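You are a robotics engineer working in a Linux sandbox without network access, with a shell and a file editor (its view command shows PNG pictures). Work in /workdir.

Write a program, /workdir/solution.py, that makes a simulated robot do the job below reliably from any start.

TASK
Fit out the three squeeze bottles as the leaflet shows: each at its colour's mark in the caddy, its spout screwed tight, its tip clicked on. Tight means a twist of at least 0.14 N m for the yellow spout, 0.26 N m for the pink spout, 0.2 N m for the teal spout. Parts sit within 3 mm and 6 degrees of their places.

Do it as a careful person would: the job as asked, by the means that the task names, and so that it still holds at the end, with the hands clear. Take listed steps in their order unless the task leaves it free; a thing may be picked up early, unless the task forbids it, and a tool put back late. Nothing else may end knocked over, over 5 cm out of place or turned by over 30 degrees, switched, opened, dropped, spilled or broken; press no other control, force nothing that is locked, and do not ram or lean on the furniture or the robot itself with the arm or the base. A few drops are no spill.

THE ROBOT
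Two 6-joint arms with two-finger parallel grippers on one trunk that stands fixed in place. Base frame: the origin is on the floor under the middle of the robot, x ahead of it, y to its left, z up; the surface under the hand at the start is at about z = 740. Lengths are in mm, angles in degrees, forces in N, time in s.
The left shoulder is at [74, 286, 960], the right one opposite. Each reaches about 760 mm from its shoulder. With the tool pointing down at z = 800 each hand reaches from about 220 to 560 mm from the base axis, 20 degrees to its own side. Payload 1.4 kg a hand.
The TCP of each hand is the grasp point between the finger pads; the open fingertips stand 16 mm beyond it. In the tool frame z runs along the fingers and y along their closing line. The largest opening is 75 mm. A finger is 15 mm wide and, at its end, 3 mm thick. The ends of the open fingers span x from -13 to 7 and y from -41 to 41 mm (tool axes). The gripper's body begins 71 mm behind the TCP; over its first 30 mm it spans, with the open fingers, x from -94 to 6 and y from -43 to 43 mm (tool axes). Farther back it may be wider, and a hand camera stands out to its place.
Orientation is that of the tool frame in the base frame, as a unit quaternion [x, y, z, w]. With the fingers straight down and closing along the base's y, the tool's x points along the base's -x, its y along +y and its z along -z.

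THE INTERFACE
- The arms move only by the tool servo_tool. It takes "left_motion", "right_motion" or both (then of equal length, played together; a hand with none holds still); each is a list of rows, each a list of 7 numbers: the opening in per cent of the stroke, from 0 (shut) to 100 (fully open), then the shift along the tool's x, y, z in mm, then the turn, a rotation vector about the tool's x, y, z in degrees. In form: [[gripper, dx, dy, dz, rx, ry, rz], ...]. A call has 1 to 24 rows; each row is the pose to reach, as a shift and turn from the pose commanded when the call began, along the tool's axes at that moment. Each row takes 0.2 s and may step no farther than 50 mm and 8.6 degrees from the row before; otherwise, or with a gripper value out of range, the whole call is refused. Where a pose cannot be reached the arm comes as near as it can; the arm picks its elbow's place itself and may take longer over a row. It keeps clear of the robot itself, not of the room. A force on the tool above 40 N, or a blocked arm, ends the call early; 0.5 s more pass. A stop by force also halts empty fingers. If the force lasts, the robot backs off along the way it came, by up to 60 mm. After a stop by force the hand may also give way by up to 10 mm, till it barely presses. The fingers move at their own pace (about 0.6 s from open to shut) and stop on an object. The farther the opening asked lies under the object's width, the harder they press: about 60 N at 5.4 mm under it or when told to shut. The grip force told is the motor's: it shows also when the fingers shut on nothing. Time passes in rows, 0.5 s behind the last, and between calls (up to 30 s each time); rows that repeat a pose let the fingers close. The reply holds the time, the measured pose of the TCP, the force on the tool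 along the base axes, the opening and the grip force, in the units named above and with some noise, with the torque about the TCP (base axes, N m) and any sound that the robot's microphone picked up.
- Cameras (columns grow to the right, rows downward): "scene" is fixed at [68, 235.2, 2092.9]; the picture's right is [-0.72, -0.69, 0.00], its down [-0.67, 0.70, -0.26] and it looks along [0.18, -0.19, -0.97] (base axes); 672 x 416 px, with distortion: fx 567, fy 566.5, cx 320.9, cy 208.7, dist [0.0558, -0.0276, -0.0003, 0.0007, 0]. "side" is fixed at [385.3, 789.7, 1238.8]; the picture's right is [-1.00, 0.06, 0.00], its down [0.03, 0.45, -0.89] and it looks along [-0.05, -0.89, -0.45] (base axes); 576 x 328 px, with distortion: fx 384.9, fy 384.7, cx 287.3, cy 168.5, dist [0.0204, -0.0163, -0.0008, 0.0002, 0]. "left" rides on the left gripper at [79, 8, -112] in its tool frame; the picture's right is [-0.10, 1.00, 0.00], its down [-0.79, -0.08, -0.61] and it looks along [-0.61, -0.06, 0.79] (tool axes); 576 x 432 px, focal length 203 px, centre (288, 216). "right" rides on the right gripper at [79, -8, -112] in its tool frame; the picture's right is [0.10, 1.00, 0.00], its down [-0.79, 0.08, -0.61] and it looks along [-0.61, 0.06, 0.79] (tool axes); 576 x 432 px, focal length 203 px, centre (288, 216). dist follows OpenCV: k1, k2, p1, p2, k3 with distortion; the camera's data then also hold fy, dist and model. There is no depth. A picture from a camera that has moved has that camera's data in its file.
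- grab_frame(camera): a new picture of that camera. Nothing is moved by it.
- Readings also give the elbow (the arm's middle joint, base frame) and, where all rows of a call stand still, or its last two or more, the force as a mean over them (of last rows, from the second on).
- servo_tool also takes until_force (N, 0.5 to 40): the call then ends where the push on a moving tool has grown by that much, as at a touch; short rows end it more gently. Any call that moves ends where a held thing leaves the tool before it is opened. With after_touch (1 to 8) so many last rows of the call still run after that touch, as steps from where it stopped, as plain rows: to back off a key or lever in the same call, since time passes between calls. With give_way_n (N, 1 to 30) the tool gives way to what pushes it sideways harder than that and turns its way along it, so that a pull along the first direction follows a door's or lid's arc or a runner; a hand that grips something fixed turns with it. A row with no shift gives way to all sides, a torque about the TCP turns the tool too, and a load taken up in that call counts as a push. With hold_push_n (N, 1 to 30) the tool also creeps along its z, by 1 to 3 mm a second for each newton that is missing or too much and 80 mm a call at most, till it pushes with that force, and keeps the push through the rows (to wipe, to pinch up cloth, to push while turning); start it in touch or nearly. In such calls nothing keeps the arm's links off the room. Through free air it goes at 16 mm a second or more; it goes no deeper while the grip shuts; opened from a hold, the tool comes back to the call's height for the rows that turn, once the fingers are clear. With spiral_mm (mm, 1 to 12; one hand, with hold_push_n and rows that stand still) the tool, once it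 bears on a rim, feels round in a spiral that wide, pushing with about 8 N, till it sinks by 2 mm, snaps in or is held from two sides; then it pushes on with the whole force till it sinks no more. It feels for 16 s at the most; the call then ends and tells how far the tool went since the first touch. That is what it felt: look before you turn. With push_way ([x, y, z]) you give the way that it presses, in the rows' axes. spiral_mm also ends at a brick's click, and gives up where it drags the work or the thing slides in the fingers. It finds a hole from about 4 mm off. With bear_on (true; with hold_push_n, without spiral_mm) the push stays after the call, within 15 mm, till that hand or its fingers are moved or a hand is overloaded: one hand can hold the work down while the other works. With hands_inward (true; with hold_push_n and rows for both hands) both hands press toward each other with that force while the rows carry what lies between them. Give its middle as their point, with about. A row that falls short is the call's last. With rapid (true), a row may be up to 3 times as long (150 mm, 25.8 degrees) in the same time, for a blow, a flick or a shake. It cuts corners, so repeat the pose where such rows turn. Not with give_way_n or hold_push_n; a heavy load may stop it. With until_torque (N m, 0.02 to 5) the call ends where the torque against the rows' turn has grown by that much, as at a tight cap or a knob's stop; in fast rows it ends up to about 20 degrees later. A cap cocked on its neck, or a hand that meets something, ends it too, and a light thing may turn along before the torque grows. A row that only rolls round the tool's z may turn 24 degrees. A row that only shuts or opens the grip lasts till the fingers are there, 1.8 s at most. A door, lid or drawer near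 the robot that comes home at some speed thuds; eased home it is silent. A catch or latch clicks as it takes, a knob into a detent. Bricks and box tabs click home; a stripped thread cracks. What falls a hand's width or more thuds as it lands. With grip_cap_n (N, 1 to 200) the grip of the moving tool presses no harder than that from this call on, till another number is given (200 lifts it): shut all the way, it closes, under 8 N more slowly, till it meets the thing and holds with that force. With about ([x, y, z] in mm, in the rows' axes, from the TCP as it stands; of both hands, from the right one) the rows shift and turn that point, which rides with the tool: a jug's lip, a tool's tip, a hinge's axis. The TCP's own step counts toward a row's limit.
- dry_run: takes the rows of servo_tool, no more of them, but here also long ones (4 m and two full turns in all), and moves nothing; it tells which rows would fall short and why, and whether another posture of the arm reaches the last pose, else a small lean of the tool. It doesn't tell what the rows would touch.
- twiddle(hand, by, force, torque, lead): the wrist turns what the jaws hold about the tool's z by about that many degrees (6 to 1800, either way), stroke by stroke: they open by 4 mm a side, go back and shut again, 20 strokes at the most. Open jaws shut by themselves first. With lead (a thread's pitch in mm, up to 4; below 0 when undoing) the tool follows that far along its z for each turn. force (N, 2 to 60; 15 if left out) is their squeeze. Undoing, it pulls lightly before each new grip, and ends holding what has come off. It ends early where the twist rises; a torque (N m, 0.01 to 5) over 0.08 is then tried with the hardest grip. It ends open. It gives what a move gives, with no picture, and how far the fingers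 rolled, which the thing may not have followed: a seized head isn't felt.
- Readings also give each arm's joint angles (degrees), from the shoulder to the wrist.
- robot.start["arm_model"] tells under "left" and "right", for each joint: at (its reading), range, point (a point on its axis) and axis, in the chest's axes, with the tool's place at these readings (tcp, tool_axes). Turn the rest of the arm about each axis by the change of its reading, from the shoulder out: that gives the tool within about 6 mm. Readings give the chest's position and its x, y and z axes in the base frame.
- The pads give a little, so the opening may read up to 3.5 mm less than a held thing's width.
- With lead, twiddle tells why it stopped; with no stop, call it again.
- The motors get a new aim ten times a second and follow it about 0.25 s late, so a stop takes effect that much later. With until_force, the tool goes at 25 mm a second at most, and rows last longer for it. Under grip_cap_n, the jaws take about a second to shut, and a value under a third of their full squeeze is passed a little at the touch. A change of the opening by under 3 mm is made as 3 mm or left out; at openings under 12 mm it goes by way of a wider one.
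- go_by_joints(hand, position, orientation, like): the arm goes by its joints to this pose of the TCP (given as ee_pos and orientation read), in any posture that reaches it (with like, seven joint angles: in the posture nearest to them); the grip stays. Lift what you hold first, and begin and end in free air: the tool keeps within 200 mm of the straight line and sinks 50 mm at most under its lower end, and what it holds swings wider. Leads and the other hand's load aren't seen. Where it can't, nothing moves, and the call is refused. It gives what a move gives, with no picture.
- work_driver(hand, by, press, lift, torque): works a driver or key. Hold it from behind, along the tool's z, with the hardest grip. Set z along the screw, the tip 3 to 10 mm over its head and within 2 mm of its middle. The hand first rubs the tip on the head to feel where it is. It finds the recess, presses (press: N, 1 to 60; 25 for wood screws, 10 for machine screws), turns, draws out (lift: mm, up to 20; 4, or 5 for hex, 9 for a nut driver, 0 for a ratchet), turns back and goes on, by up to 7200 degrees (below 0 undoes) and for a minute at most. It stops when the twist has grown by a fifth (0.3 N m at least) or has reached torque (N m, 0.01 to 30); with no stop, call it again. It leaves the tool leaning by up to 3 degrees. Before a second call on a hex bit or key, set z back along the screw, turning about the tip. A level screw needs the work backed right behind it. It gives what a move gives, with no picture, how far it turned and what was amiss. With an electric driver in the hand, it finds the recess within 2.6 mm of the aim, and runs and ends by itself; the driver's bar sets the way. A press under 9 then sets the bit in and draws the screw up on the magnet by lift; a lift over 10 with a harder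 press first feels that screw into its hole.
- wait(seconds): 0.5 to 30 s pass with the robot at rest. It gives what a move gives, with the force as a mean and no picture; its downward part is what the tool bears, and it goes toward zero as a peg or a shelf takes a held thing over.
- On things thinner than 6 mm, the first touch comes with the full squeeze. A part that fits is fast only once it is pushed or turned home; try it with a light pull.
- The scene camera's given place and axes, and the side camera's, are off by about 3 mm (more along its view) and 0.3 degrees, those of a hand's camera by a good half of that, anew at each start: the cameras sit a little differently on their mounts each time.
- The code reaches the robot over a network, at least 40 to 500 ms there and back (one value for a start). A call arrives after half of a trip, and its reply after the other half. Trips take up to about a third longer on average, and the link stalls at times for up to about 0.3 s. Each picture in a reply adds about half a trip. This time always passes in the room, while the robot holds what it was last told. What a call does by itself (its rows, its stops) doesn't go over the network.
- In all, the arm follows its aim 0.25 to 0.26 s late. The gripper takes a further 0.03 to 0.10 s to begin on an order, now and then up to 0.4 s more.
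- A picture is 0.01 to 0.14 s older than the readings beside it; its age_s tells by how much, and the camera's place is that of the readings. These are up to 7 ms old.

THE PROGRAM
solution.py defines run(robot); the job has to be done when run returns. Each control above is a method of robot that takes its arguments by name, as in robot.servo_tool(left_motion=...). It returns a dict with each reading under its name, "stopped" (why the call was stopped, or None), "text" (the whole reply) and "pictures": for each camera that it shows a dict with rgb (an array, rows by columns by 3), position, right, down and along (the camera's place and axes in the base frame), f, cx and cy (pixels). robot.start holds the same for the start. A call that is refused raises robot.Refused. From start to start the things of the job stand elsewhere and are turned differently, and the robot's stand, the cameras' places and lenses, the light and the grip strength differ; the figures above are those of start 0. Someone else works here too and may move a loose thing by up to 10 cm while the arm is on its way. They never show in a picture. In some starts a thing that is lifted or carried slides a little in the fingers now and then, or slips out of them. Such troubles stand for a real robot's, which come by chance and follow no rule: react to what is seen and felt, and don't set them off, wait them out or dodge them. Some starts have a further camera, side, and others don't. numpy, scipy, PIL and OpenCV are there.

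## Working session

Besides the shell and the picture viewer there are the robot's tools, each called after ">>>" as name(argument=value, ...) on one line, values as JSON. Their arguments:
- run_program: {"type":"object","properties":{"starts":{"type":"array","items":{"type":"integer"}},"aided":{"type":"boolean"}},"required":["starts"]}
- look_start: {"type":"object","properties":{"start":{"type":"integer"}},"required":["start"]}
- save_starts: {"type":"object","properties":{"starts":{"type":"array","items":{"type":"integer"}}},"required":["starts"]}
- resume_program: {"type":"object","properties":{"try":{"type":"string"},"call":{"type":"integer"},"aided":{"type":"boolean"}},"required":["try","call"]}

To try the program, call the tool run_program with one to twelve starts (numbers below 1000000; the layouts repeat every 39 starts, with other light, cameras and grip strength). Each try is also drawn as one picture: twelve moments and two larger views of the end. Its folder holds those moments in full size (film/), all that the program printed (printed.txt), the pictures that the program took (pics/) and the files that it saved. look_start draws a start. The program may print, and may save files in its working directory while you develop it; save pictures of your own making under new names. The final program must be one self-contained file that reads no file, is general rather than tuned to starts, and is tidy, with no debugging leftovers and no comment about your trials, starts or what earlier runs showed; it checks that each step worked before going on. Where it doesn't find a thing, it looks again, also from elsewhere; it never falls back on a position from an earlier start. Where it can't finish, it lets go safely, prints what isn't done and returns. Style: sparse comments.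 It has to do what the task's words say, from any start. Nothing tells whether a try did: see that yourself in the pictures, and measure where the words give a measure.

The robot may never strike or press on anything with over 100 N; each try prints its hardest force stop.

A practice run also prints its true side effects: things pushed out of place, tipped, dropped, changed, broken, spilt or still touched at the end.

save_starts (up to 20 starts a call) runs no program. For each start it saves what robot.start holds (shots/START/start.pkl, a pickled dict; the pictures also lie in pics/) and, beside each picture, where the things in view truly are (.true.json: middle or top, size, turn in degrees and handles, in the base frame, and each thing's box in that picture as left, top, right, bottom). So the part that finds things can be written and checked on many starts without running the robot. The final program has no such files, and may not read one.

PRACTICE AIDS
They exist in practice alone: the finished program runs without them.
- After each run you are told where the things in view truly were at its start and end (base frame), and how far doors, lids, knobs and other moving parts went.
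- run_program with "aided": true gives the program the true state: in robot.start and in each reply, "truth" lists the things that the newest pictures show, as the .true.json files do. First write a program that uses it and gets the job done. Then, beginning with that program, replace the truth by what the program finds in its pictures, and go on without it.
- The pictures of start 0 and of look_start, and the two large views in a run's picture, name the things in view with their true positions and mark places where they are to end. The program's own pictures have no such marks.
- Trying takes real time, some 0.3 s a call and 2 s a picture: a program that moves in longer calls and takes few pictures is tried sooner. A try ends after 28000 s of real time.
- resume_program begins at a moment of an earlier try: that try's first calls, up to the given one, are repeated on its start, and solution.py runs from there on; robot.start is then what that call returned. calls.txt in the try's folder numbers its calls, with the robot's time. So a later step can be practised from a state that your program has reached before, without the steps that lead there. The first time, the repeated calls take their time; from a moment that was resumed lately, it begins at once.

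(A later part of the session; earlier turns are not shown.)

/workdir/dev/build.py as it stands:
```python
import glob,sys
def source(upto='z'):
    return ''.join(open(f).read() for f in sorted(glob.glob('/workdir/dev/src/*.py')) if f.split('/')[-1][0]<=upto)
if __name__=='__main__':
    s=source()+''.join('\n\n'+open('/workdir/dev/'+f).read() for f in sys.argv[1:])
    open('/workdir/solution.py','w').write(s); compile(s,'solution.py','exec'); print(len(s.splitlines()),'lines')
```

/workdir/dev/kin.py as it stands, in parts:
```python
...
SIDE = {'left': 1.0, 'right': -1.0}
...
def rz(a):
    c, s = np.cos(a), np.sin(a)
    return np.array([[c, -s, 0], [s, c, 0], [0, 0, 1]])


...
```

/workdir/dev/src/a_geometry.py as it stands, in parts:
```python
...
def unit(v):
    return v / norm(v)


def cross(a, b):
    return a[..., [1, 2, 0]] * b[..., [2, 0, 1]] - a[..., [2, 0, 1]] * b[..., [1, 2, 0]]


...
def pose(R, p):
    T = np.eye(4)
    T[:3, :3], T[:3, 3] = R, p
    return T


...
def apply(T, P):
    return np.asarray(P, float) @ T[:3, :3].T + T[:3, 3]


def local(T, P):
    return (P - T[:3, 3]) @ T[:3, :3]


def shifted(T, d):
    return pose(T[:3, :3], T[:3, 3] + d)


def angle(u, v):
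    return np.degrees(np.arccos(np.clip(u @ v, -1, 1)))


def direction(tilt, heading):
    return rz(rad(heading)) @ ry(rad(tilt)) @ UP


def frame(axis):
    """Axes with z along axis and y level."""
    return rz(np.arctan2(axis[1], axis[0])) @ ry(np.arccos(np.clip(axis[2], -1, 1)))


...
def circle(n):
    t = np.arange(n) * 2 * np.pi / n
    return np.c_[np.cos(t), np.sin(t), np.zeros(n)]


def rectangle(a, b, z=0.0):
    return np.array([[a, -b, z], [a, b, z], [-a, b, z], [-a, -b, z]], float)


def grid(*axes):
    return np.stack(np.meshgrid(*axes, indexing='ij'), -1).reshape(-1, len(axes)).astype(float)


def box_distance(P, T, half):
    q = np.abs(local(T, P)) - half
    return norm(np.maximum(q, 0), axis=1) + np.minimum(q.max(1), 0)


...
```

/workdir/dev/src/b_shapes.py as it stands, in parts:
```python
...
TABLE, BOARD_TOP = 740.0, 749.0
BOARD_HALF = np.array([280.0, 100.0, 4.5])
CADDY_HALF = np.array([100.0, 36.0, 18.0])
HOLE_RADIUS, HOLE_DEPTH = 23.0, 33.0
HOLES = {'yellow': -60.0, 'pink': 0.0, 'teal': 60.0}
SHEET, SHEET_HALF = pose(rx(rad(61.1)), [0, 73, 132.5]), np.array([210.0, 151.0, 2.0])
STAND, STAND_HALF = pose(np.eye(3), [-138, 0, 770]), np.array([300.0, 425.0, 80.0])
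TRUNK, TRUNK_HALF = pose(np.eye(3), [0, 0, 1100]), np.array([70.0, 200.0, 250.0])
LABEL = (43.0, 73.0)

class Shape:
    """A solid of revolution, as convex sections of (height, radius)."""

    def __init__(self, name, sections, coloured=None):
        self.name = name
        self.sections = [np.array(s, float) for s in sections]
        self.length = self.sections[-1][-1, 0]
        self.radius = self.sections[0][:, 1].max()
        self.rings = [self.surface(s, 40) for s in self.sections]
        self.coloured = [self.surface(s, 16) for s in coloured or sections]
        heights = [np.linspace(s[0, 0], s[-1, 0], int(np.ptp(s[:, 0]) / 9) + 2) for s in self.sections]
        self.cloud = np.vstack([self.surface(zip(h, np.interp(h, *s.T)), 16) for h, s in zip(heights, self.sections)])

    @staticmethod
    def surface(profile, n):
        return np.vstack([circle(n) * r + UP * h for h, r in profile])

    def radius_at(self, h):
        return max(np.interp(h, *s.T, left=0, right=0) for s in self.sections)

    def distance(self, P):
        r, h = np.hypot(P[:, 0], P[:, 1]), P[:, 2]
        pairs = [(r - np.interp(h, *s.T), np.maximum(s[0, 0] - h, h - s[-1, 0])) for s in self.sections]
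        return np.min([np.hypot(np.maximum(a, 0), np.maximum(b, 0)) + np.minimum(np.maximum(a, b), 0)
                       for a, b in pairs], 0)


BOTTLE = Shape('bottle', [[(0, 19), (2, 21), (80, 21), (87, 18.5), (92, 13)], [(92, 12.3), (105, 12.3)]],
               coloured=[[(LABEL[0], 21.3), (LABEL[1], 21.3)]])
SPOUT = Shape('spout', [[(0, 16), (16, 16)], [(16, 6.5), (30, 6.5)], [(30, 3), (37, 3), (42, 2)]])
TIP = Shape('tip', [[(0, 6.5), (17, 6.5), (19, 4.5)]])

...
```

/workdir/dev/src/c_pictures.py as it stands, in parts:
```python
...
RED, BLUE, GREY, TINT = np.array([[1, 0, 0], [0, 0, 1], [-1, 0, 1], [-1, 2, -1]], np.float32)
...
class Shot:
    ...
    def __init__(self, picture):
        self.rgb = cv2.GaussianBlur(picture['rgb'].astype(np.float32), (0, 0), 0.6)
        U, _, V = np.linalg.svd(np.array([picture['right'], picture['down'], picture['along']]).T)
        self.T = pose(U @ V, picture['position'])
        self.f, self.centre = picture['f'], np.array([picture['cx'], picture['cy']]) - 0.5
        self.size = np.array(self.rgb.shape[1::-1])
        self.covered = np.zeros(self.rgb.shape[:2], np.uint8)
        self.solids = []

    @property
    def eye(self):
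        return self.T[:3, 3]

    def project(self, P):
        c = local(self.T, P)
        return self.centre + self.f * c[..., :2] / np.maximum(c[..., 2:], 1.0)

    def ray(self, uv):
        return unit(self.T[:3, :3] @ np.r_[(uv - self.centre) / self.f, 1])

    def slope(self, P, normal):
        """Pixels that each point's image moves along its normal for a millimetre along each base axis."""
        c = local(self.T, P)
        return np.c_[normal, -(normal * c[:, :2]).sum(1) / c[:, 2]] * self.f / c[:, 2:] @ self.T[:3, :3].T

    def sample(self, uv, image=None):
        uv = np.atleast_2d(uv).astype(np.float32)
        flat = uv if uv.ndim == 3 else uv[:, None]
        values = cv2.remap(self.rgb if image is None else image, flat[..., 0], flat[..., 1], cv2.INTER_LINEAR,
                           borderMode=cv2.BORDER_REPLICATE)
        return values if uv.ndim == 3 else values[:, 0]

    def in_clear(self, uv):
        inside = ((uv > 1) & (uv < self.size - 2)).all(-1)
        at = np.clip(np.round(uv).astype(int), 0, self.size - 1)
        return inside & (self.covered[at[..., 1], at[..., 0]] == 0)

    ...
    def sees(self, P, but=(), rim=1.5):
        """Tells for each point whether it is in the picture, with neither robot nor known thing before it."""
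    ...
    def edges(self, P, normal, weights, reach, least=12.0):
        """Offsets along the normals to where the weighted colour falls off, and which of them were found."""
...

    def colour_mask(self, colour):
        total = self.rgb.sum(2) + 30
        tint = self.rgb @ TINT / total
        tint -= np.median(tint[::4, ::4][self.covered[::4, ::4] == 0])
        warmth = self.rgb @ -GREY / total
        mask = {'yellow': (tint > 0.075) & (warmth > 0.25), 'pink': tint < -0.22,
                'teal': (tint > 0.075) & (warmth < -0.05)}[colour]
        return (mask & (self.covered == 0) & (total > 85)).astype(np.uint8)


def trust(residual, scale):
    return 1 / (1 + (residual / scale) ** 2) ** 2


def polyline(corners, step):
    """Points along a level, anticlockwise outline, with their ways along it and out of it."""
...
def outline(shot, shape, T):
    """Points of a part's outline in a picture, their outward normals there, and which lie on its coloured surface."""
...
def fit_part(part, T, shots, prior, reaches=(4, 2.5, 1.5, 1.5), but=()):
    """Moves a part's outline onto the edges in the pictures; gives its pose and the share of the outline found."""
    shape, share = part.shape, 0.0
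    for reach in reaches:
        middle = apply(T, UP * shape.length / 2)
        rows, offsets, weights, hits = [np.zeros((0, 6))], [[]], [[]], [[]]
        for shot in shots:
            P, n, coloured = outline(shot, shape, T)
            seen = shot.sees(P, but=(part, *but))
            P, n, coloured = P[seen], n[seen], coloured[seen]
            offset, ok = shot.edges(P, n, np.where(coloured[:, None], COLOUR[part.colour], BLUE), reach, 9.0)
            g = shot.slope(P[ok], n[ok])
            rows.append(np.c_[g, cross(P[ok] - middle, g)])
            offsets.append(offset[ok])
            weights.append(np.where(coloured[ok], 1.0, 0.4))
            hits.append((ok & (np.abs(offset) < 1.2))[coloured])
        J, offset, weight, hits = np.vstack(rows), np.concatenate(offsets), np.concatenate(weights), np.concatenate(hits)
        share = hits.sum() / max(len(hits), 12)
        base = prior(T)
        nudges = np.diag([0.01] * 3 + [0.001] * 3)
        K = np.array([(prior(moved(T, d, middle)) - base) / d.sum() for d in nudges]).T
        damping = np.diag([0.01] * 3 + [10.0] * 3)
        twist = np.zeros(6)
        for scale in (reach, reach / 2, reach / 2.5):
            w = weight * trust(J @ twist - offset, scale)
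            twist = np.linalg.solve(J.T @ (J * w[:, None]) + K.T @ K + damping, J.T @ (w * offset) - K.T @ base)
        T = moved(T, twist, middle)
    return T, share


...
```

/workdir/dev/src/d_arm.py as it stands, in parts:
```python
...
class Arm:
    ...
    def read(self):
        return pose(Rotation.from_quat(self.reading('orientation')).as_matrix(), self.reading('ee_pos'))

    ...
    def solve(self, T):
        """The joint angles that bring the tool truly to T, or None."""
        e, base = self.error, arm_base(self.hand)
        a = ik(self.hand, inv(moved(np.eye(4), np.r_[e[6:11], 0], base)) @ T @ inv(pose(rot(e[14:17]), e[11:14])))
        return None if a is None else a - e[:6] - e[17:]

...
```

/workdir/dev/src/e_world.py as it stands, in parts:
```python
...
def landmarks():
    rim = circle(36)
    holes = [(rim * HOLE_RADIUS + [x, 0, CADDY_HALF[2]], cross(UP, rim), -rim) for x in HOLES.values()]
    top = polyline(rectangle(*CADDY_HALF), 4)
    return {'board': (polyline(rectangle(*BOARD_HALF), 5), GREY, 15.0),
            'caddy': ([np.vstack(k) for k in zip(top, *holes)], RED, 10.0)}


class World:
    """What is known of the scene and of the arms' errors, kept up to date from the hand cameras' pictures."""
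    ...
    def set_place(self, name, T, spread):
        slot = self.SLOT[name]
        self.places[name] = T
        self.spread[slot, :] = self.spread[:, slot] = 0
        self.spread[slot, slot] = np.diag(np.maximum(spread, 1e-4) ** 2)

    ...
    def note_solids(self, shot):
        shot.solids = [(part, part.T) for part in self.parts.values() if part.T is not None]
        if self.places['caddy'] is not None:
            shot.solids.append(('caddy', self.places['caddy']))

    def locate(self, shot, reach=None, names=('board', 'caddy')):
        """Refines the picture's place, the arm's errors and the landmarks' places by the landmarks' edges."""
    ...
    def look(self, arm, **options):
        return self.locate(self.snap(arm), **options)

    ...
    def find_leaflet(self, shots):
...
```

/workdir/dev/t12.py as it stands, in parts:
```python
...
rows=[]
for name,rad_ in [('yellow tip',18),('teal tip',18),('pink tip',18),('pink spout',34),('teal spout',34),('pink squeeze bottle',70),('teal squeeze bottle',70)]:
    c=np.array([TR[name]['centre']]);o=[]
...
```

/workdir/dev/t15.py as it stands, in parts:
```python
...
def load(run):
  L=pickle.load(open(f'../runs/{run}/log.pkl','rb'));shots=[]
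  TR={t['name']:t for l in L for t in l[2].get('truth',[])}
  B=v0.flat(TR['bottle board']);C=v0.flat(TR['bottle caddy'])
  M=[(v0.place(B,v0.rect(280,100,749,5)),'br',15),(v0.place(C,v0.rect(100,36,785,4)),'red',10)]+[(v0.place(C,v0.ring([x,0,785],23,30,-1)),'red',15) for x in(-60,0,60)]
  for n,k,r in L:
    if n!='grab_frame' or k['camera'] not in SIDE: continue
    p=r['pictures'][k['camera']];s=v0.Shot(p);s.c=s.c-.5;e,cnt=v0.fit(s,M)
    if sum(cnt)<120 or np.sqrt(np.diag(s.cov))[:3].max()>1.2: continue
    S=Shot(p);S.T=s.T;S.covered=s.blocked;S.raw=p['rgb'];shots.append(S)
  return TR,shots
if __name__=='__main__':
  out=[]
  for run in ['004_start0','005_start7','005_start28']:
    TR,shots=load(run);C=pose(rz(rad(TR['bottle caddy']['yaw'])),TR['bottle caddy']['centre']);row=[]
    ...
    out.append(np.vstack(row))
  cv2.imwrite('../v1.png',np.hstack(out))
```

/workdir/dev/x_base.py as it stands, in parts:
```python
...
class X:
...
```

```bash
cd /workdir/dev; python - <<'E'
import re
s=open('src/b_shapes.py').read()
s=s.replace("HOLE_RADIUS, HOLE_DEPTH = 23.0, 33.0","HOLE_RADIUS, HOLE_DEPTH = 22.5, 30.0").replace("{'yellow': -60.0, 'pink': 0.0, 'teal': 60.0}","{'yellow': -62.0, 'pink': 0.0, 'teal': 62.0}").replace("[0, 73, 132.5]","[0, 63, 132.5]")
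s=s.replace("def __init__(self, name, sections, coloured=None):\n        self.name = name","def __init__(self, name, sections, rests, coloured=None):\n        self.name, self.rests = name, rests")
s=s.replace("(105, 12.3)]],\n               coloured","(105, 12.3)]], (0, 90, 180),\n               coloured").replace("(42, 2)]])","(42, 2)]], (0, 90, 118))").replace("(19, 4.5)]])","(19, 4.5)]], (0, 90, 180))")
s=s.replace('as convex sections of (height, radius)."""','as convex sections of (height, radius), with the tilts at which it can rest."""')
open('src/b_shapes.py','w').write(s)
s=open('src/e_world.py').read()
s=s.replace("polyline(rectangle(*BOARD_HALF), 5)","polyline(rectangle(*BOARD_HALF - [1.6, 1.6, 0]), 5)")
s+='''
    def read_marks(self, shots):
        """Turns the caddy's frame so that each colour's hole is at its mark; tells whether the marks leave no doubt."""
        votes = {}
        for turn in (0, np.pi):
            T = self.places['caddy'] @ pose(rz(turn), [0, 0, 0])
            seen = coloured = 0.0
            for shot in shots:
                slant = -(local(T, shot.eye)[1] + CADDY_HALF[1]) / norm(shot.eye - T[:3, 3])
                for colour in ('pink', 'teal') if slant > 0.15 else ():
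                    P = apply(T, grid(HOLES[colour] + np.arange(-12, 13, 6), [-CADDY_HALF[1] - 0.5], [-4, 0, 4]))
                    P = P[shot.sees(P, but=('caddy',))]
                    if len(P):
                        seen += slant * len(P)
                        coloured += slant * shot.sample(shot.project(P), shot.colour_mask(colour)).sum()
            votes[turn] = (coloured - 0.25 * seen) / (seen + 10)
        if votes[np.pi] > votes[0]:
            self.places['caddy'] = self.places['caddy'] @ pose(rz(np.pi), [0, 0, 0])
        return abs(votes[0] - votes[np.pi]) > 0.08

    def level_caddy(self):
        """A caddy that is seen nearly flat on the board or the table stands exactly so."""
        T = self.places['caddy']
        foot = min((TABLE, BOARD_TOP), key=lambda z: abs(T[2, 3] - CADDY_HALF[2] - z))
        if angle(T[:3, 2], UP) < 2.0:
            T = pose(rz(np.arctan2(T[1, 0], T[0, 0])), [*T[:2, 3], foot + CADDY_HALF[2]])
            self.set_place('caddy', T, np.array([2, 2, 0, 0, 0, rad(1)]))

    def ground(self, P, but=()):
        """Each point's distance from everything but the parts and the arms."""
        d = np.minimum(P[:, 2] - TABLE, box_distance(P, STAND, STAND_HALF))
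        if self.places['board'] is not None:
            d = np.minimum(d, box_distance(P, self.places['board'], BOARD_HALF))
        if self.places['leaflet'] is not None and 'leaflet' not in but:
            d = np.minimum(d, box_distance(P, self.places['leaflet'] @ SHEET, SHEET_HALF))
        if self.places['caddy'] is not None and 'caddy' not in but:
            x, y, z = local(self.places['caddy'], P).T
            radial = np.min([np.hypot(x - h, y) for h in HOLES.values()], 0)
            hollow = np.minimum(HOLE_RADIUS - radial, z - CADDY_HALF[2] + HOLE_DEPTH)
            d = np.minimum(d, np.maximum(box_distance(P, self.places['caddy'], CADDY_HALF), hollow))
        return d

    def resting(self, part, T0, mm=20.0, tilt=None):
        """What is expected of a loose part: it touches the ground, near T0, and has the given tilt if there is one."""
        middle = UP * part.shape.length / 2

        def prior(T):
            gap = self.ground(apply(T, part.shape.cloud), but=('leaflet',)).min()
            terms = [[gap / 0.3], (apply(T, middle) - apply(T0, middle)) / mm, (T[:3, 2] - T0[:3, 2]) / 0.3]
            if tilt is not None:
                terms.append(T[:2, 2] / 0.003 if tilt in (0, 180) else [(angle(T[:3, 2], UP) - tilt) / 0.5])
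            return np.concatenate(terms)
        return prior

    def rest_tilt(self, part, T):
        """The tilt of a part that rests on level ground; None where it is propped on something."""
        tilt = min(part.shape.rests, key=lambda t: abs(t - angle(T[:3, 2], UP)))
        P = apply(T, part.shape.cloud)
        floor = P[:, 2] - self.ground(P * [1, 1, 0] + UP * (BOARD_TOP + 1), but=('leaflet', 'caddy')) - P[:, 2]
        level = np.ptp(floor) < 0.5
        return tilt if abs(tilt - angle(T[:3, 2], UP)) < (12 if level else 5) else None
'''
s=s.replace("floor = P[:, 2] - self.ground(P * [1, 1, 0] + UP * (BOARD_TOP + 1), but=('leaflet', 'caddy')) - P[:, 2]\n        level = np.ptp(floor) < 0.5","level = np.ptp(self.floor(P)) == 0")
s=s.replace("    def resting(self","""    def floor(self, P):
        return np.where((np.abs(local(self.places['board'], P)[:, :2]) < BOARD_HALF[:2]).all(1), BOARD_TOP, TABLE)

    def resting(self""")
open('src/e_world.py','w').write(s)
s=open('src/c_pictures.py').read()
s=s.replace("        self.solids = []\n","        self.solids, self.masks = [], {}\n")
a=s.index("    def colour_mask");b=s.index("def trust")
s=s[:a]+'''    def colour_mask(self, colour):
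        if not self.masks:
            total = self.rgb.sum(2) + 30
            tint, warmth = self.rgb @ TINT / total, self.rgb @ -GREY / total
            usable = (self.covered == 0) & (total > 85)
            tint -= np.median(tint[usable][::7])
            found = {'yellow': (tint > 0.075) & (warmth > 0.25), 'pink': tint < -0.22, 'teal': (tint > 0.075) & (warmth < -0.05)}
            self.masks = {name: (mask & usable).astype(np.uint8) for name, mask in found.items()}
        return self.masks[colour]


'''+s[b:]
open('src/c_pictures.py','w').write(s)
E
cat > src/f_parts.py <<'E'


# ---------------------------------------------------------------- finding the parts

AXES = [direction(tilt, heading) for tilt in (0, 25, 45, 60, 75, 90, 105, 118, 135, 155, 180)
        for heading in np.linspace(0, 360, max(int(20 * np.sin(rad(tilt))), 1), endpoint=False)]
FACE_AREA = {BOTTLE: (250, 2200), SPOUT: (380, 1500), TIP: (70, 450)}


class Blob:
    """A patch of one colour in a picture."""

    def __init__(self, shot, pixels):
        self.shot, self.pixels, self.uv = shot, pixels, pixels.mean(0)
        self.ray = shot.ray(self.uv)
        self.whole = shot.in_clear(pixels[:, None] + 2 * circle(4)[:, :2]).mean() > 0.985

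    def area(self, point):
        """Square millimetres that it covers across the line of sight, if it lies at that point."""
        return len(self.pixels) * local(self.shot.T, point)[2] ** 3 / norm(point - self.shot.eye) / self.shot.f ** 2

    def miss(self, point):
        return norm(cross(point - self.shot.eye, self.ray))


def paint(shot, shape, T, corner, size):
    """The coloured surface of a part, as it would show in a window of the picture."""
    mask = np.zeros(size[::-1], np.uint8)
    for P in shape.coloured:
        uv = ((shot.project(apply(T, P)) - corner) * 8).round().astype(np.int32)
        cv2.fillConvexPoly(mask, cv2.convexHull(uv), 1, shift=3)
    h = local(T, shot.eye)[2]
    if shape is BOTTLE and not LABEL[0] < h < LABEL[1]:
        cv2.fillConvexPoly(mask, cv2.convexHull(uv[:16] if h < LABEL[0] else uv[16:]), 0, shift=3)
    return mask


def blobs_of(world, shot, colour):
    mask = shot.colour_mask(colour).copy()
    for part in world.parts.values():
        if part.colour == colour and part.T is not None and local(shot.T, part.middle)[2] > 40:
            mask &= 1 - cv2.dilate(paint(shot, part.shape, part.T, 0, shot.size), np.ones((5, 5)))
    C = world.places['caddy']
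    mark = apply(C, grid(HOLES[colour] + np.array([-19, 19]), [-CADDY_HALF[1]], [-11, 11]))
    if local(C, shot.eye)[1] < -CADDY_HALF[1] and (local(shot.T, mark)[:, 2] > 20).all():
        window = cv2.fillConvexPoly(np.zeros_like(mask), cv2.convexHull(shot.project(mark).round().astype(np.int32)), 1)
        mask &= 1 - cv2.dilate(window, np.ones((3, 3)))
    count, labels, stats, _ = cv2.connectedComponentsWithStats(cv2.morphologyEx(mask, cv2.MORPH_CLOSE, np.ones((3, 3))))
    found = []
    for i in range(1, count):
        x, y, w, h, area = stats[i]
        if 10 <= area < 20000:
            found.append(Blob(shot, np.argwhere(labels[y:y + h, x:x + w] == i)[:, ::-1] + [x, y]))
    return [blob for blob in found if blob.ray[2] < -0.25]


def crossing(eyes, rays):
    across = [np.eye(3) - np.outer(ray, ray) for ray in rays]
    return np.linalg.solve(sum(across) + 1e-9 * np.eye(3), sum(A @ eye for A, eye in zip(across, eyes)))


def sightings(world, blobs):
    """Points where the rays of blobs from several pictures meet, each with those blobs."""
    groups = {}
    for a, b in itertools.combinations(blobs, 2):
        if a.shot is b.shot or angle(a.ray, b.ray) < 8:
            continue
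        point = crossing([a.shot.eye, b.shot.eye], [a.ray, b.ray])
        slack = 3 + 0.28 * np.sqrt(a.area(point).clip(0))
        if not (TABLE - 5 < point[2] < 930 and 170 < point[0] < 800 and abs(point[1]) < 620) or a.miss(point) > slack / 2:
            continue
        group = tuple(c for c in blobs if c.miss(point) < slack and c.area(point) > 25)
        if len({c.shot for c in group}) > 1:
            groups[group] = crossing([c.shot.eye for c in group], [c.ray for c in group])
    found, used = [], set()
    for group in sorted(groups, key=lambda g: (-len(g), sum(c.miss(groups[g]) for c in g))):
        on_leaflet = box_distance(groups[group][None], world.places['leaflet'] @ SHEET, SHEET_HALF + [5, 5, 9])[0] < 5
        if len(set(group) - used) > 1 and not on_leaflet:
            found.append((groups[group], group))
        used |= set(group)
    return found


def likeness(shape, T, views):
    """How well a part at T matches its blobs, each shifted onto it, and the shift in space that would need."""
    overlaps, aims = [], []
    middle = apply(T, shape.coloured[0].mean(0))
    for blob, corner, window in views:
        shift = np.zeros(2)
        for final in (False, True):
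            mask = paint(blob.shot, shape, T, corner - shift, np.array(window.shape[::-1]))
            m = cv2.moments(mask, True)
            if not final and m['m00']:
                shift = blob.uv - corner - np.array([m['m10'], m['m01']]) / m['m00']
        overlaps.append((mask & window).sum() / (mask | window).sum())
        aims.append(blob.shot.ray(blob.shot.project(middle) + shift))
    return np.mean(overlaps), crossing([view[0].shot.eye for view in views], aims) - middle


def recognise(world, part, point, blobs):
    """The part's best pose at a sighting, with a score from 0 to 1."""
    shape = part.shape
    ranked = sorted(blobs, key=lambda b: (not b.whole, -len(b.pixels) * b.area(point)))
    if not FACE_AREA[shape][0] < ranked[0].area(point) < FACE_AREA[shape][1]:
        return 0.0, None
    chosen = [ranked[0]]
    for blob in ranked[1:]:
        if len(chosen) < 3 and all(blob.shot is not c.shot and angle(blob.ray, c.ray) > 7 for c in chosen):
            chosen.append(blob)
    if len(chosen) < 2:
        return 0.0, None
    views = []
    for blob in chosen:
        half = int(np.abs(blob.pixels - blob.uv).max() * 1.5) + 6
        corner, window = blob.uv.round().astype(int) - half, np.zeros((2 * half, 2 * half), np.uint8)
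        window[tuple((blob.pixels - corner).T[::-1])] = 1
        views.append((blob, corner, window))
    guesses = []
    for axis in AXES:
        T = pose(frame(axis), point - axis * shape.coloured[0][:, 2].mean())
        overlap, shift = likeness(shape, T, views)
        guesses.append((overlap, shifted(T, shift)))
    guesses.sort(key=lambda g: -g[0])
    shots, tried, best = list(dict.fromkeys(b.shot for b in ranked))[:6], [], (0.0, None)
    for overlap, T in guesses:
        if len(tried) == 4 or overlap < max(0.4, guesses[0][0] - 0.15):
            break
        if any(angle(T[:3, 2], axis) < 50 for axis in tried):
            continue
        tried.append(T[:3, 2])
        T, _ = fit_part(part, T, shots, lambda T: np.zeros(1), (3, 2))
        afloat = abs(world.ground(apply(T, shape.cloud), but=('leaflet',)).min())
        T, share = fit_part(part, T, shots, world.resting(part, T), (2, 1.5))
        score = (likeness(shape, T, views)[0] + share) / 2 - 0.02 * max(afloat - 2, 0)
        best = max(best, (score, T), key=lambda b: b[0])
    score, T = best
    if T is not None:
        T, _ = fit_part(part, T, shots, world.resting(part, T, tilt=world.rest_tilt(part, T)), (2, 1.5, 1.5))
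    return score, T


def find_parts(world, shots):
    """Looks in the pictures for the parts whose places are unknown."""
    for colour in HOLES:
        missing = [part for part in world.parts.values() if part.colour == colour and part.T is None]
        if not missing:
            continue
        seen = sightings(world, [blob for shot in shots for blob in blobs_of(world, shot, colour)])[:8]
        options = [(*recognise(world, part, *sighting), part, sighting[0], len(sighting[1]))
                   for part in missing for sighting in seen]
        taken = []
        for score, T, part, point, count in sorted(options, key=lambda o: -o[0] - 0.02 * min(o[4], 5)):
            if score > 0.55 and part.T is None and all(norm(point - other) > 15 for other in taken):
                part.T, part.score = T, score
                taken.append(point)
E
python - <<'E'
s=open('/workdir/dev/src/c_pictures.py').read()
s=s.replace("hits.append((ok & (np.abs(offset) < 1.2))[coloured])","hits.append(ok & (np.abs(offset) < 1.2))")
open('/workdir/dev/src/c_pictures.py','w').write(s)
E
cat > t17.py <<'E'
from t15 import *
class Fake:
    def __init__(s,d): s.start=d
def world(run):
  TR,shots=load(run);w=World(Fake(pickle.load(open(f'../runs/{run}/log.pkl','rb'))[0][2]))
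  for n,k in(('board','bottle board'),('caddy','bottle caddy')): w.set_place(n,pose(rz(rad(TR[k]['yaw'])),TR[k]['centre']),np.ones(6))
  w.find_leaflet(shots[:12])
  for s in shots: w.note_solids(s)
  return TR,shots,w
def centre(p):
    P=apply(p.T,np.vstack(p.shape.rings));return p.middle
if __name__=='__main__':
 for run in ['004_start0','005_start7','005_start28']:
  TR,shots,w=world(run);t0=time.time()
  hi=[s for s in shots if s.eye[2]>1000][::1 if run[2]=='4' else 4][:10]
  print(len(hi),w.read_marks(hi))
  find_parts(w,hi);print(time.time()-t0)
  for p in w.parts.values():
    t=TR[str(p).replace('bottle','squeeze bottle')]
    print(p,None if p.T is None else ('%.2f'%p.score,(p.middle-t['centre']).round(1),round(p.tilt),t['tilt'],round(np.degrees(np.arctan2(p.axis[1],p.axis[0]))),t['yaw']))
E
python t17.py
```

```text
10 True
2.9633688926696777
yellow bottle ('0.56', array([-0.6,  1.6,  0.1]), 0, 0, -103, -151.0)
pink bottle None
teal bottle None
yellow spout ('0.65', array([ 0.6, -2.8, -0.5]), 118, 118, 138, -172.0)
pink spout ('0.62', array([-1.5, -0.9, -0.5]), 90, 90, -152, -63.0)
teal spout ('0.69', array([ 1.2, -1.6, -0.6]), 90, 90, -23, 67.0)
yellow tip None
pink tip ('0.61', array([-1.6,  0.2,  2.9]), 70, 90, -76, 21.0)
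teal tip ('0.66', array([-1.7,  0.3,  3.9]), 58, 90, -46, 59.0)
10 True
2.545419454574585
yellow bottle None
pink bottle None
teal bottle ('0.59', array([-1.2, -0.1, -0.1]), 0, 0, -111, -15.0)
yellow spout ('0.70', array([-2.2, -3.1, -0.3]), 90, 90, 51, 141.0)
pink spout ('0.67', array([-3. , -0.2, -0.2]), 90, 90, 129, 39.0)
teal spout ('0.66', array([ 0.6, -1.7, -0.6]), 90, 90, -72, 20.0)
yellow tip ('0.56', array([-0.1,  0.9,  3.6]), 139, 90, -13, 75.0)
pink tip ('0.66', array([-0.6,  2.6,  0.5]), 180, 180, 87, -154.0)
teal tip ('0.68', array([-0.9,  0.7,  1.7]), 79, 90, -61, 31.0)
10 True
2.9971981048583984
yellow bottle None
pink bottle None
teal bottle ('0.56', array([-2.2,  1.1, -0. ]), 0, 0, -14, 129.0)
yellow spout ('0.60', array([ 2.8, -3.8, -0.2]), 90, 90, 156, 67.0)
pink spout None
teal spout None
yellow tip None
pink tip None
teal tip None
```

```bash
cd /workdir/dev; cat > t18.py <<'E'
from t17 import *
from scipy.optimize import least_squares
TR,shots,w=world('004_start0')
init={('pink',BOTTLE):(90,89),('teal',BOTTLE):(0,0),('yellow',BOTTLE):(0,0),('yellow',SPOUT):(118,138),('pink',SPOUT):(90,-153),('teal',SPOUT):(90,-23),('yellow',TIP):(90,-52),('pink',TIP):(90,-69),('teal',TIP):(90,-31)}
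def mk(shape,p):
    if shape is TIP: return Shape('tip',[[(0,p[0]),(p[1],p[0]),(p[3],p[2])]],())
    if shape is SPOUT: return Shape('spout',[[(0,p[0]),(p[1],p[0])],[(p[1],p[2]),(p[3],p[4])],[(p[3],p[5]),(p[6],p[7]),(p[8],p[9])]],())
    return Shape('bottle',[[(0,p[0]),(2,p[1]),(p[2],p[1]),(p[2]+4,p[3]),(p[2]+8,p[4]),(p[5],p[6])],[(p[5],p[7]),(p[8],p[7])]],())
P0={TIP:[6.5,17,4.5,19],SPOUT:[16,16,6.5,30,6.5,3,37,3,42,2],BOTTLE:[19,21,80,20,17,92,13,12.3,105,43,73]}
rows=[]
for shape in (TIP,SPOUT,BOTTLE):
  items=[]
  for (c,sh),(t,h) in init.items():
    if sh is not shape: continue
    p=w.parts[c,sh];tr=TR[str(p).replace('bottle','squeeze bottle')];best=None
    ss=sorted([s for s in shots if s.sees(np.array([tr['centre']])+circle(6)*sh.radius).mean()>.8],key=lambda s:norm(s.eye-tr['centre']))[:7]
    for sg in((0,180) if t==90 else(0,)):
        ax=direction(t,h+sg);T=pose(frame(ax),tr['centre']-ax*sh.length/2)
        T,sc=fit_part(p,T,ss,w.resting(p,T,tilt=t),(5,4,3,2,1.5));print(p,sg,'%.2f'%sc,end='; ')
        if best is None or sc>best[0]: best=sc,T
    items+=[[p,best[1],s] for s in ss[:5]]
  print()
  prm=np.array(P0[shape],float)
  for it in range(4):
    S=mk(shape,prm)
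    if shape is BOTTLE: BOTTLE.sections,BOTTLE.rings,BOTTLE.radius=S.sections,S.rings,S.radius;S=BOTTLE;import t15;t15.LABEL=tuple(prm[9:11])
    obs=[]
    for k in items:
        p,T,s=k;p.shape=S;T0=T;T,_=fit_part(p,T,[s],lambda X:np.r_[(X[:3,3]-T0[:3,3])@unit(T0[:3,3]-s.eye)*30,(X[:3,2]-T0[:3,2])*200],(2.5,2));k[1]=T
        P,n,col=outline(s,S,T);off,ok=s.edges(P,n,np.where(col[:,None],COLOUR[p.colour],BLUE),2.5,9);ok&=s.sees(P)
        g=s.slope(P[ok],n[ok]);L=local(T,P[ok]);gl=g@T[:3,:3];rr=np.hypot(L[:,0],L[:,1])
        obs.append(np.c_[L[:,2],rr,(gl[:,:2]*L[:,:2]).sum(1)/rr,gl[:,2],off[ok]])
    if it==0 or shape is not BOTTLE or 1:
        O=np.vstack(obs);break
  for lo,hi in zip(*(lambda e:(e[:-1],e[1:]))({TIP:[-.1,.1,6,12,16.9,17.1,18.9,19.1],SPOUT:[-.1,.1,8,15.9,16.1,23,29.9,30.1,33,37,41.9,42.1],BOTTLE:[-.1,.1,2.1,20,42.9,43.1,72.9,73.1,79.9,82,85,88,91.9,98,104.9,105.1]}[shape])):
    m=(O[:,0]>lo)&(O[:,0]<=hi)
    if m.sum()>4:
        r=least_squares(lambda x:np.r_[O[m,2:4]@x-O[m,4],x*.3],np.zeros(2),loss='cauchy',f_scale=.4)
        print('  h %.0f-%.0f r %.1f n %d dr %.2f dh %.2f'%(lo,hi,O[m,1].mean(),m.sum(),*r.x))
  ims=[]
  for p,T,s in items[::2][:6]:
    c=apply(T,UP*shape.length/2);uv=s.project(c);wd=shape.length*.75*s.f/local(s.T,c)[2];k=2*wd/220
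    im=cv2.warpAffine(s.raw[:,:,::-1],np.array([[k,0,uv[0]-wd],[0,k,uv[1]-wd]]),(220,220),flags=cv2.INTER_CUBIC|cv2.WARP_INVERSE_MAP)
    for q in (s.project(outline(s,p.shape,T)[0])-uv+wd)/k: cv2.circle(im,tuple(q.round().astype(int).tolist()),1,(0,255,0),-1)
    ims.append(im)
  rows.append(np.hstack(ims))
cv2.imwrite('../v1.png',np.vstack(rows))
E
python t18.py
```

```text
yellow tip 0 0.49; yellow tip 180 0.59; pink tip 0 0.40; pink tip 180 0.36; teal tip 0 0.34; teal tip 180 0.28; 
  h -0-0 r 6.5 n 59 dr -0.32 dh 0.15
  h 0-6 r 6.5 n 47 dr -0.29 dh -0.00
  h 6-12 r 6.5 n 51 dr -0.17 dh -0.00
  h 12-17 r 6.5 n 55 dr -0.07 dh -0.00
  h 17-17 r 6.5 n 31 dr -0.14 dh 0.09
  h 17-19 r 5.5 n 13 dr -0.01 dh -0.01
  h 19-19 r 4.5 n 40 dr -0.43 dh -0.06
yellow spout 0 0.42; pink spout 0 0.36; pink spout 180 0.02; teal spout 0 0.42; teal spout 180 0.03; 
  h -0-0 r 16.0 n 165 dr -0.19 dh 0.07
  h 0-8 r 16.0 n 88 dr 0.10 dh 0.00
  h 8-16 r 16.0 n 88 dr 0.08 dh 0.00
  h 16-16 r 16.0 n 75 dr -0.56 dh 0.02
  h 16-23 r 6.5 n 19 dr 0.21 dh 0.00
  h 23-30 r 6.5 n 63 dr -0.19 dh -0.00
  h 30-30 r 6.5 n 30 dr -1.54 dh 0.45
  h 33-37 r 3.0 n 51 dr -0.08 dh -0.06
  h 37-42 r 2.5 n 61 dr -0.11 dh 0.12
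  h 42-42 r 2.0 n 26 dr -0.79 dh 0.16
pink bottle 0 0.45; pink bottle 180 0.19; teal bottle 0 0.37; yellow bottle 0 0.26; 
  h -0-0 r 19.0 n 16 dr 0.07 dh 2.12
  h 0-2 r 20.9 n 210 dr 0.36 dh 2.89
  h 2-20 r 21.0 n 92 dr 0.49 dh -0.00
  h 20-43 r 21.0 n 85 dr 0.48 dh -0.00
  h 43-43 r 21.0 n 220 dr 0.09 dh 0.08
  h 43-73 r 21.0 n 123 dr 0.30 dh -0.00
  h 73-73 r 21.0 n 140 dr 0.56 dh -0.64
  h 73-80 r 21.0 n 30 dr 0.60 dh 0.00
  h 80-82 r 20.9 n 89 dr 0.43 dh -0.36
  h 82-85 r 20.0 n 88 dr -0.06 dh 1.84
  h 85-88 r 17.8 n 6 dr 2.11 dh 0.47
  h 88-92 r 16.0 n 7 dr 1.01 dh 1.06
  h 92-98 r 12.3 n 10 dr 0.47 dh 0.00
  h 98-105 r 12.3 n 35 dr 0.25 dh 0.00
  h 105-105 r 12.3 n 89 dr 0.81 dh -0.40
```

View /workdir/v1.png

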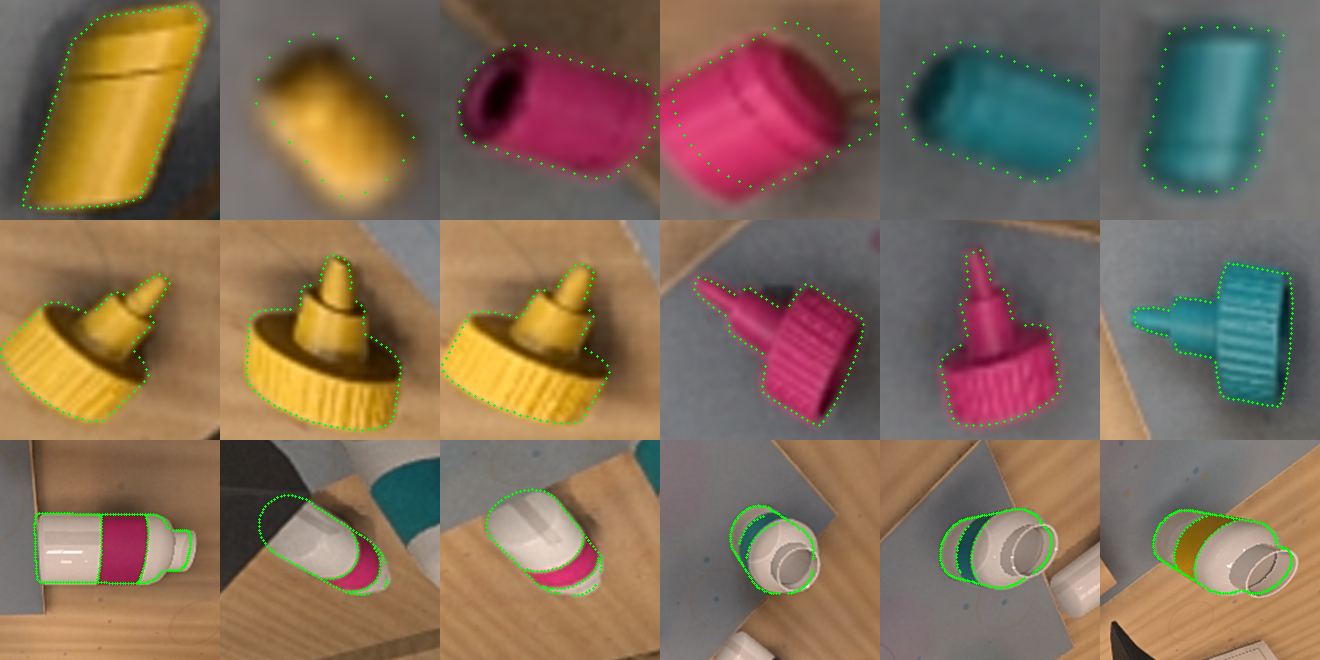

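```bash
cd /workdir/dev; python - <<'E'
s=open('src/b_shapes.py').read()
s=s.replace("LABEL = (43.0, 73.0)","LABEL = (40.3, 69.8)")
s=s.replace("[[(0, 19), (2, 21), (80, 21), (87, 18.5), (92, 13)], [(92, 12.3), (105, 12.3)]]","[[(0, 19.5), (2, 21.3), (78, 21.3), (83, 19.8), (88, 16), (90.5, 13)], [(90.5, 12.6), (105, 12.6)]]")
s=s.replace("[[(0, 16), (16, 16)], [(16, 6.5), (30, 6.5)], [(30, 3), (37, 3), (42, 2)]]","[[(0, 16), (15, 16), (16, 15.2)], [(16, 6.6), (30, 6.0)], [(30, 3), (37, 3), (42, 1.5)]]")
s=s.replace("[[(0, 6.5), (17, 6.5), (19, 4.5)]]","[[(0, 6.3), (17, 6.4), (19, 4.3)]]")
open('src/b_shapes.py','w').write(s)
s=open('t17.py').read()
a=s.index('def world');b=s.index('def centre')
s=s[:a]+'''def world(run):
  L=pickle.load(open(f'../runs/{run}/log.pkl','rb'));TR={t['name']:t for l in L for t in l[2].get('truth',[])}
  f=Fake(L[0][2]);w=World(f);shots=[]
  for n,k in(('board','bottle board'),('caddy','bottle caddy')): w.set_place(n,pose(rz(rad(TR[k]['yaw'])),TR[k]['centre']),np.r_[.5,.5,0,0,0,.01]*(n=='caddy'))
  for n,k,r in L:
    if 'left_ee_pos' in r: w.reply=r
    if n=='grab_frame' and k['camera'] in SIDE:
        f.grab_frame=lambda camera:r;s=w.look(w.arms[k['camera']]);s.raw=r['pictures'][k['camera']]['rgb']
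        if s.found['board'][0]+s.found['caddy'][0]>100: shots.append(s)
        if len(shots)>40: break
  for s in shots: w.locate(s,reach=5)
  w.find_leaflet(shots[:12])
  return TR,shots,w
'''+s[b:]
s=s.replace("[::1 if run[2]=='4' else 4]","[::1 if run[2]=='4' else 2]")
open('t17.py','w').write(s)
E
python t18.py; python t17.py
```

```text
yellow tip 0 0.46; yellow tip 180 0.46; pink tip 0 0.47; pink tip 180 0.49; teal tip 0 0.51; teal tip 180 0.44; 
  h -0-0 r 6.5 n 115 dr -0.28 dh 0.08
  h 0-6 r 6.5 n 89 dr -0.29 dh -0.00
  h 6-12 r 6.5 n 124 dr -0.27 dh -0.00
  h 12-17 r 6.5 n 95 dr -0.30 dh -0.00
  h 17-17 r 6.5 n 17 dr -0.43 dh 0.09
  h 17-19 r 5.6 n 37 dr -0.10 dh -0.10
  h 19-19 r 4.5 n 64 dr 0.08 dh -0.10
yellow spout 0 0.48; pink spout 0 0.60; pink spout 180 0.04; teal spout 0 0.48; teal spout 180 0.02; 
  h -0-0 r 16.0 n 319 dr -0.25 dh -0.03
  h 0-8 r 16.0 n 108 dr -0.07 dh -0.00
  h 8-16 r 16.0 n 111 dr -0.08 dh 0.00
  h 16-16 r 16.0 n 115 dr -0.53 dh -0.19
  h 16-23 r 6.5 n 25 dr 0.17 dh -0.00
  h 23-30 r 6.5 n 63 dr -0.26 dh -0.00
  h 30-30 r 6.5 n 37 dr -0.85 dh -0.04
  h 30-33 r 3.0 n 7 dr -0.09 dh 0.00
  h 33-37 r 3.0 n 40 dr -0.22 dh 0.00
  h 37-42 r 2.6 n 73 dr -0.33 dh -0.03
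  h 42-42 r 2.0 n 32 dr -0.56 dh -0.13
pink bottle 0 0.59; pink bottle 180 0.25; teal bottle 0 0.55; yellow bottle 0 0.40; 
  h -0-0 r 19.0 n 39 dr 0.49 dh -0.18
  h 0-2 r 20.9 n 253 dr 0.32 dh 0.75
  h 2-20 r 21.0 n 112 dr 0.53 dh -0.00
  h 20-43 r 21.0 n 95 dr 0.50 dh 0.00
  h 43-43 r 21.0 n 132 dr 0.27 dh 0.14
  h 43-73 r 21.0 n 109 dr 0.34 dh -0.00
  h 73-73 r 21.0 n 82 dr 0.65 dh -1.58
  h 73-80 r 21.0 n 30 dr 0.37 dh 0.00
  h 80-82 r 20.9 n 126 dr 0.38 dh -0.46
  h 82-85 r 20.0 n 119 dr 0.35 dh -0.40
  h 85-88 r 17.7 n 20 dr 0.34 dh -0.29
  h 88-92 r 15.6 n 11 dr -0.22 dh -0.22
  h 92-98 r 12.3 n 10 dr 0.36 dh -0.00
  h 98-105 r 12.3 n 42 dr 0.19 dh -0.00
  h 105-105 r 12.3 n 160 dr 1.05 dh 0.19
10 True
2.653770923614502
yellow bottle ('0.57', array([-0.3,  1.3,  0.1]), 0, 0, -137, -151.0)
pink bottle ('0.70', array([-0. ,  1. ,  0.3]), 90, 90, 88, 179.0)
teal bottle ('0.56', array([-0.7,  1.4,  0.3]), 0, 0, -15, -54.0)
yellow spout ('0.58', array([ 0.8, -0.8, -0.8]), 118, 118, 138, -172.0)
pink spout ('0.77', array([-0.8,  0.4, -0.4]), 90, 90, -152, -63.0)
teal spout ('0.73', array([ 0. ,  0.2, -0.5]), 90, 90, -22, 67.0)
yellow tip ('0.59', array([-1.3, -0.1,  3.4]), 138, 90, 109, 38.0)
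pink tip ('0.75', array([-0.5,  0.7,  0.5]), 102, 90, 107, 21.0)
teal tip ('0.71', array([-0.8,  1.3, -0.2]), 90, 90, 147, 59.0)
10 True
2.107229471206665
yellow bottle None
pink bottle None
teal bottle ('0.66', array([0.9, 2.6, 0.1]), 0, 0, -28, -15.0)
yellow spout ('0.71', array([-1.3, -1. , -0.2]), 90, 90, 51, 141.0)
pink spout ('0.77', array([-1.7,  0.8, -0.4]), 90, 90, 129, 39.0)
teal spout ('0.67', array([-0.4, -1.4, -0.2]), 90, 90, -71, 20.0)
yellow tip ('0.56', array([-0.5,  0.7, -0.1]), 90, 90, -19, 75.0)
pink tip ('0.73', array([0.7, 1.3, 0.6]), 180, 180, 116, -154.0)
teal tip ('0.74', array([ 0.2,  1. , -0.1]), 90, 90, 120, 31.0)
10 True
2.604104995727539
yellow bottle ('0.67', array([0.2, 0.9, 0.4]), 0, 0, 7, -159.0)
pink bottle None
teal bottle ('0.65', array([-0.8,  1.5,  0. ]), 0, 0, 12, 129.0)
yellow spout ('0.68', array([-1.5,  0.6,  3. ]), 80, 90, 156, 67.0)
pink spout ('0.67', array([-1. , -0.1, -0.2]), 90, 90, 170, 170.0)
teal spout ('0.73', array([-0.4, -0.2, -0.8]), 90, 90, 47, 47.0)
yellow tip ('0.65', array([-0.5, -0.8,  1. ]), 12, 0, 88, -90.0)
pink tip ('0.71', array([0.9, 0.1, 2. ]), 121, 90, 19, 2.0)
teal tip ('0.75', array([ 0.4,  0.7, -0.2]), 90, 90, -136, -20.0)
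```

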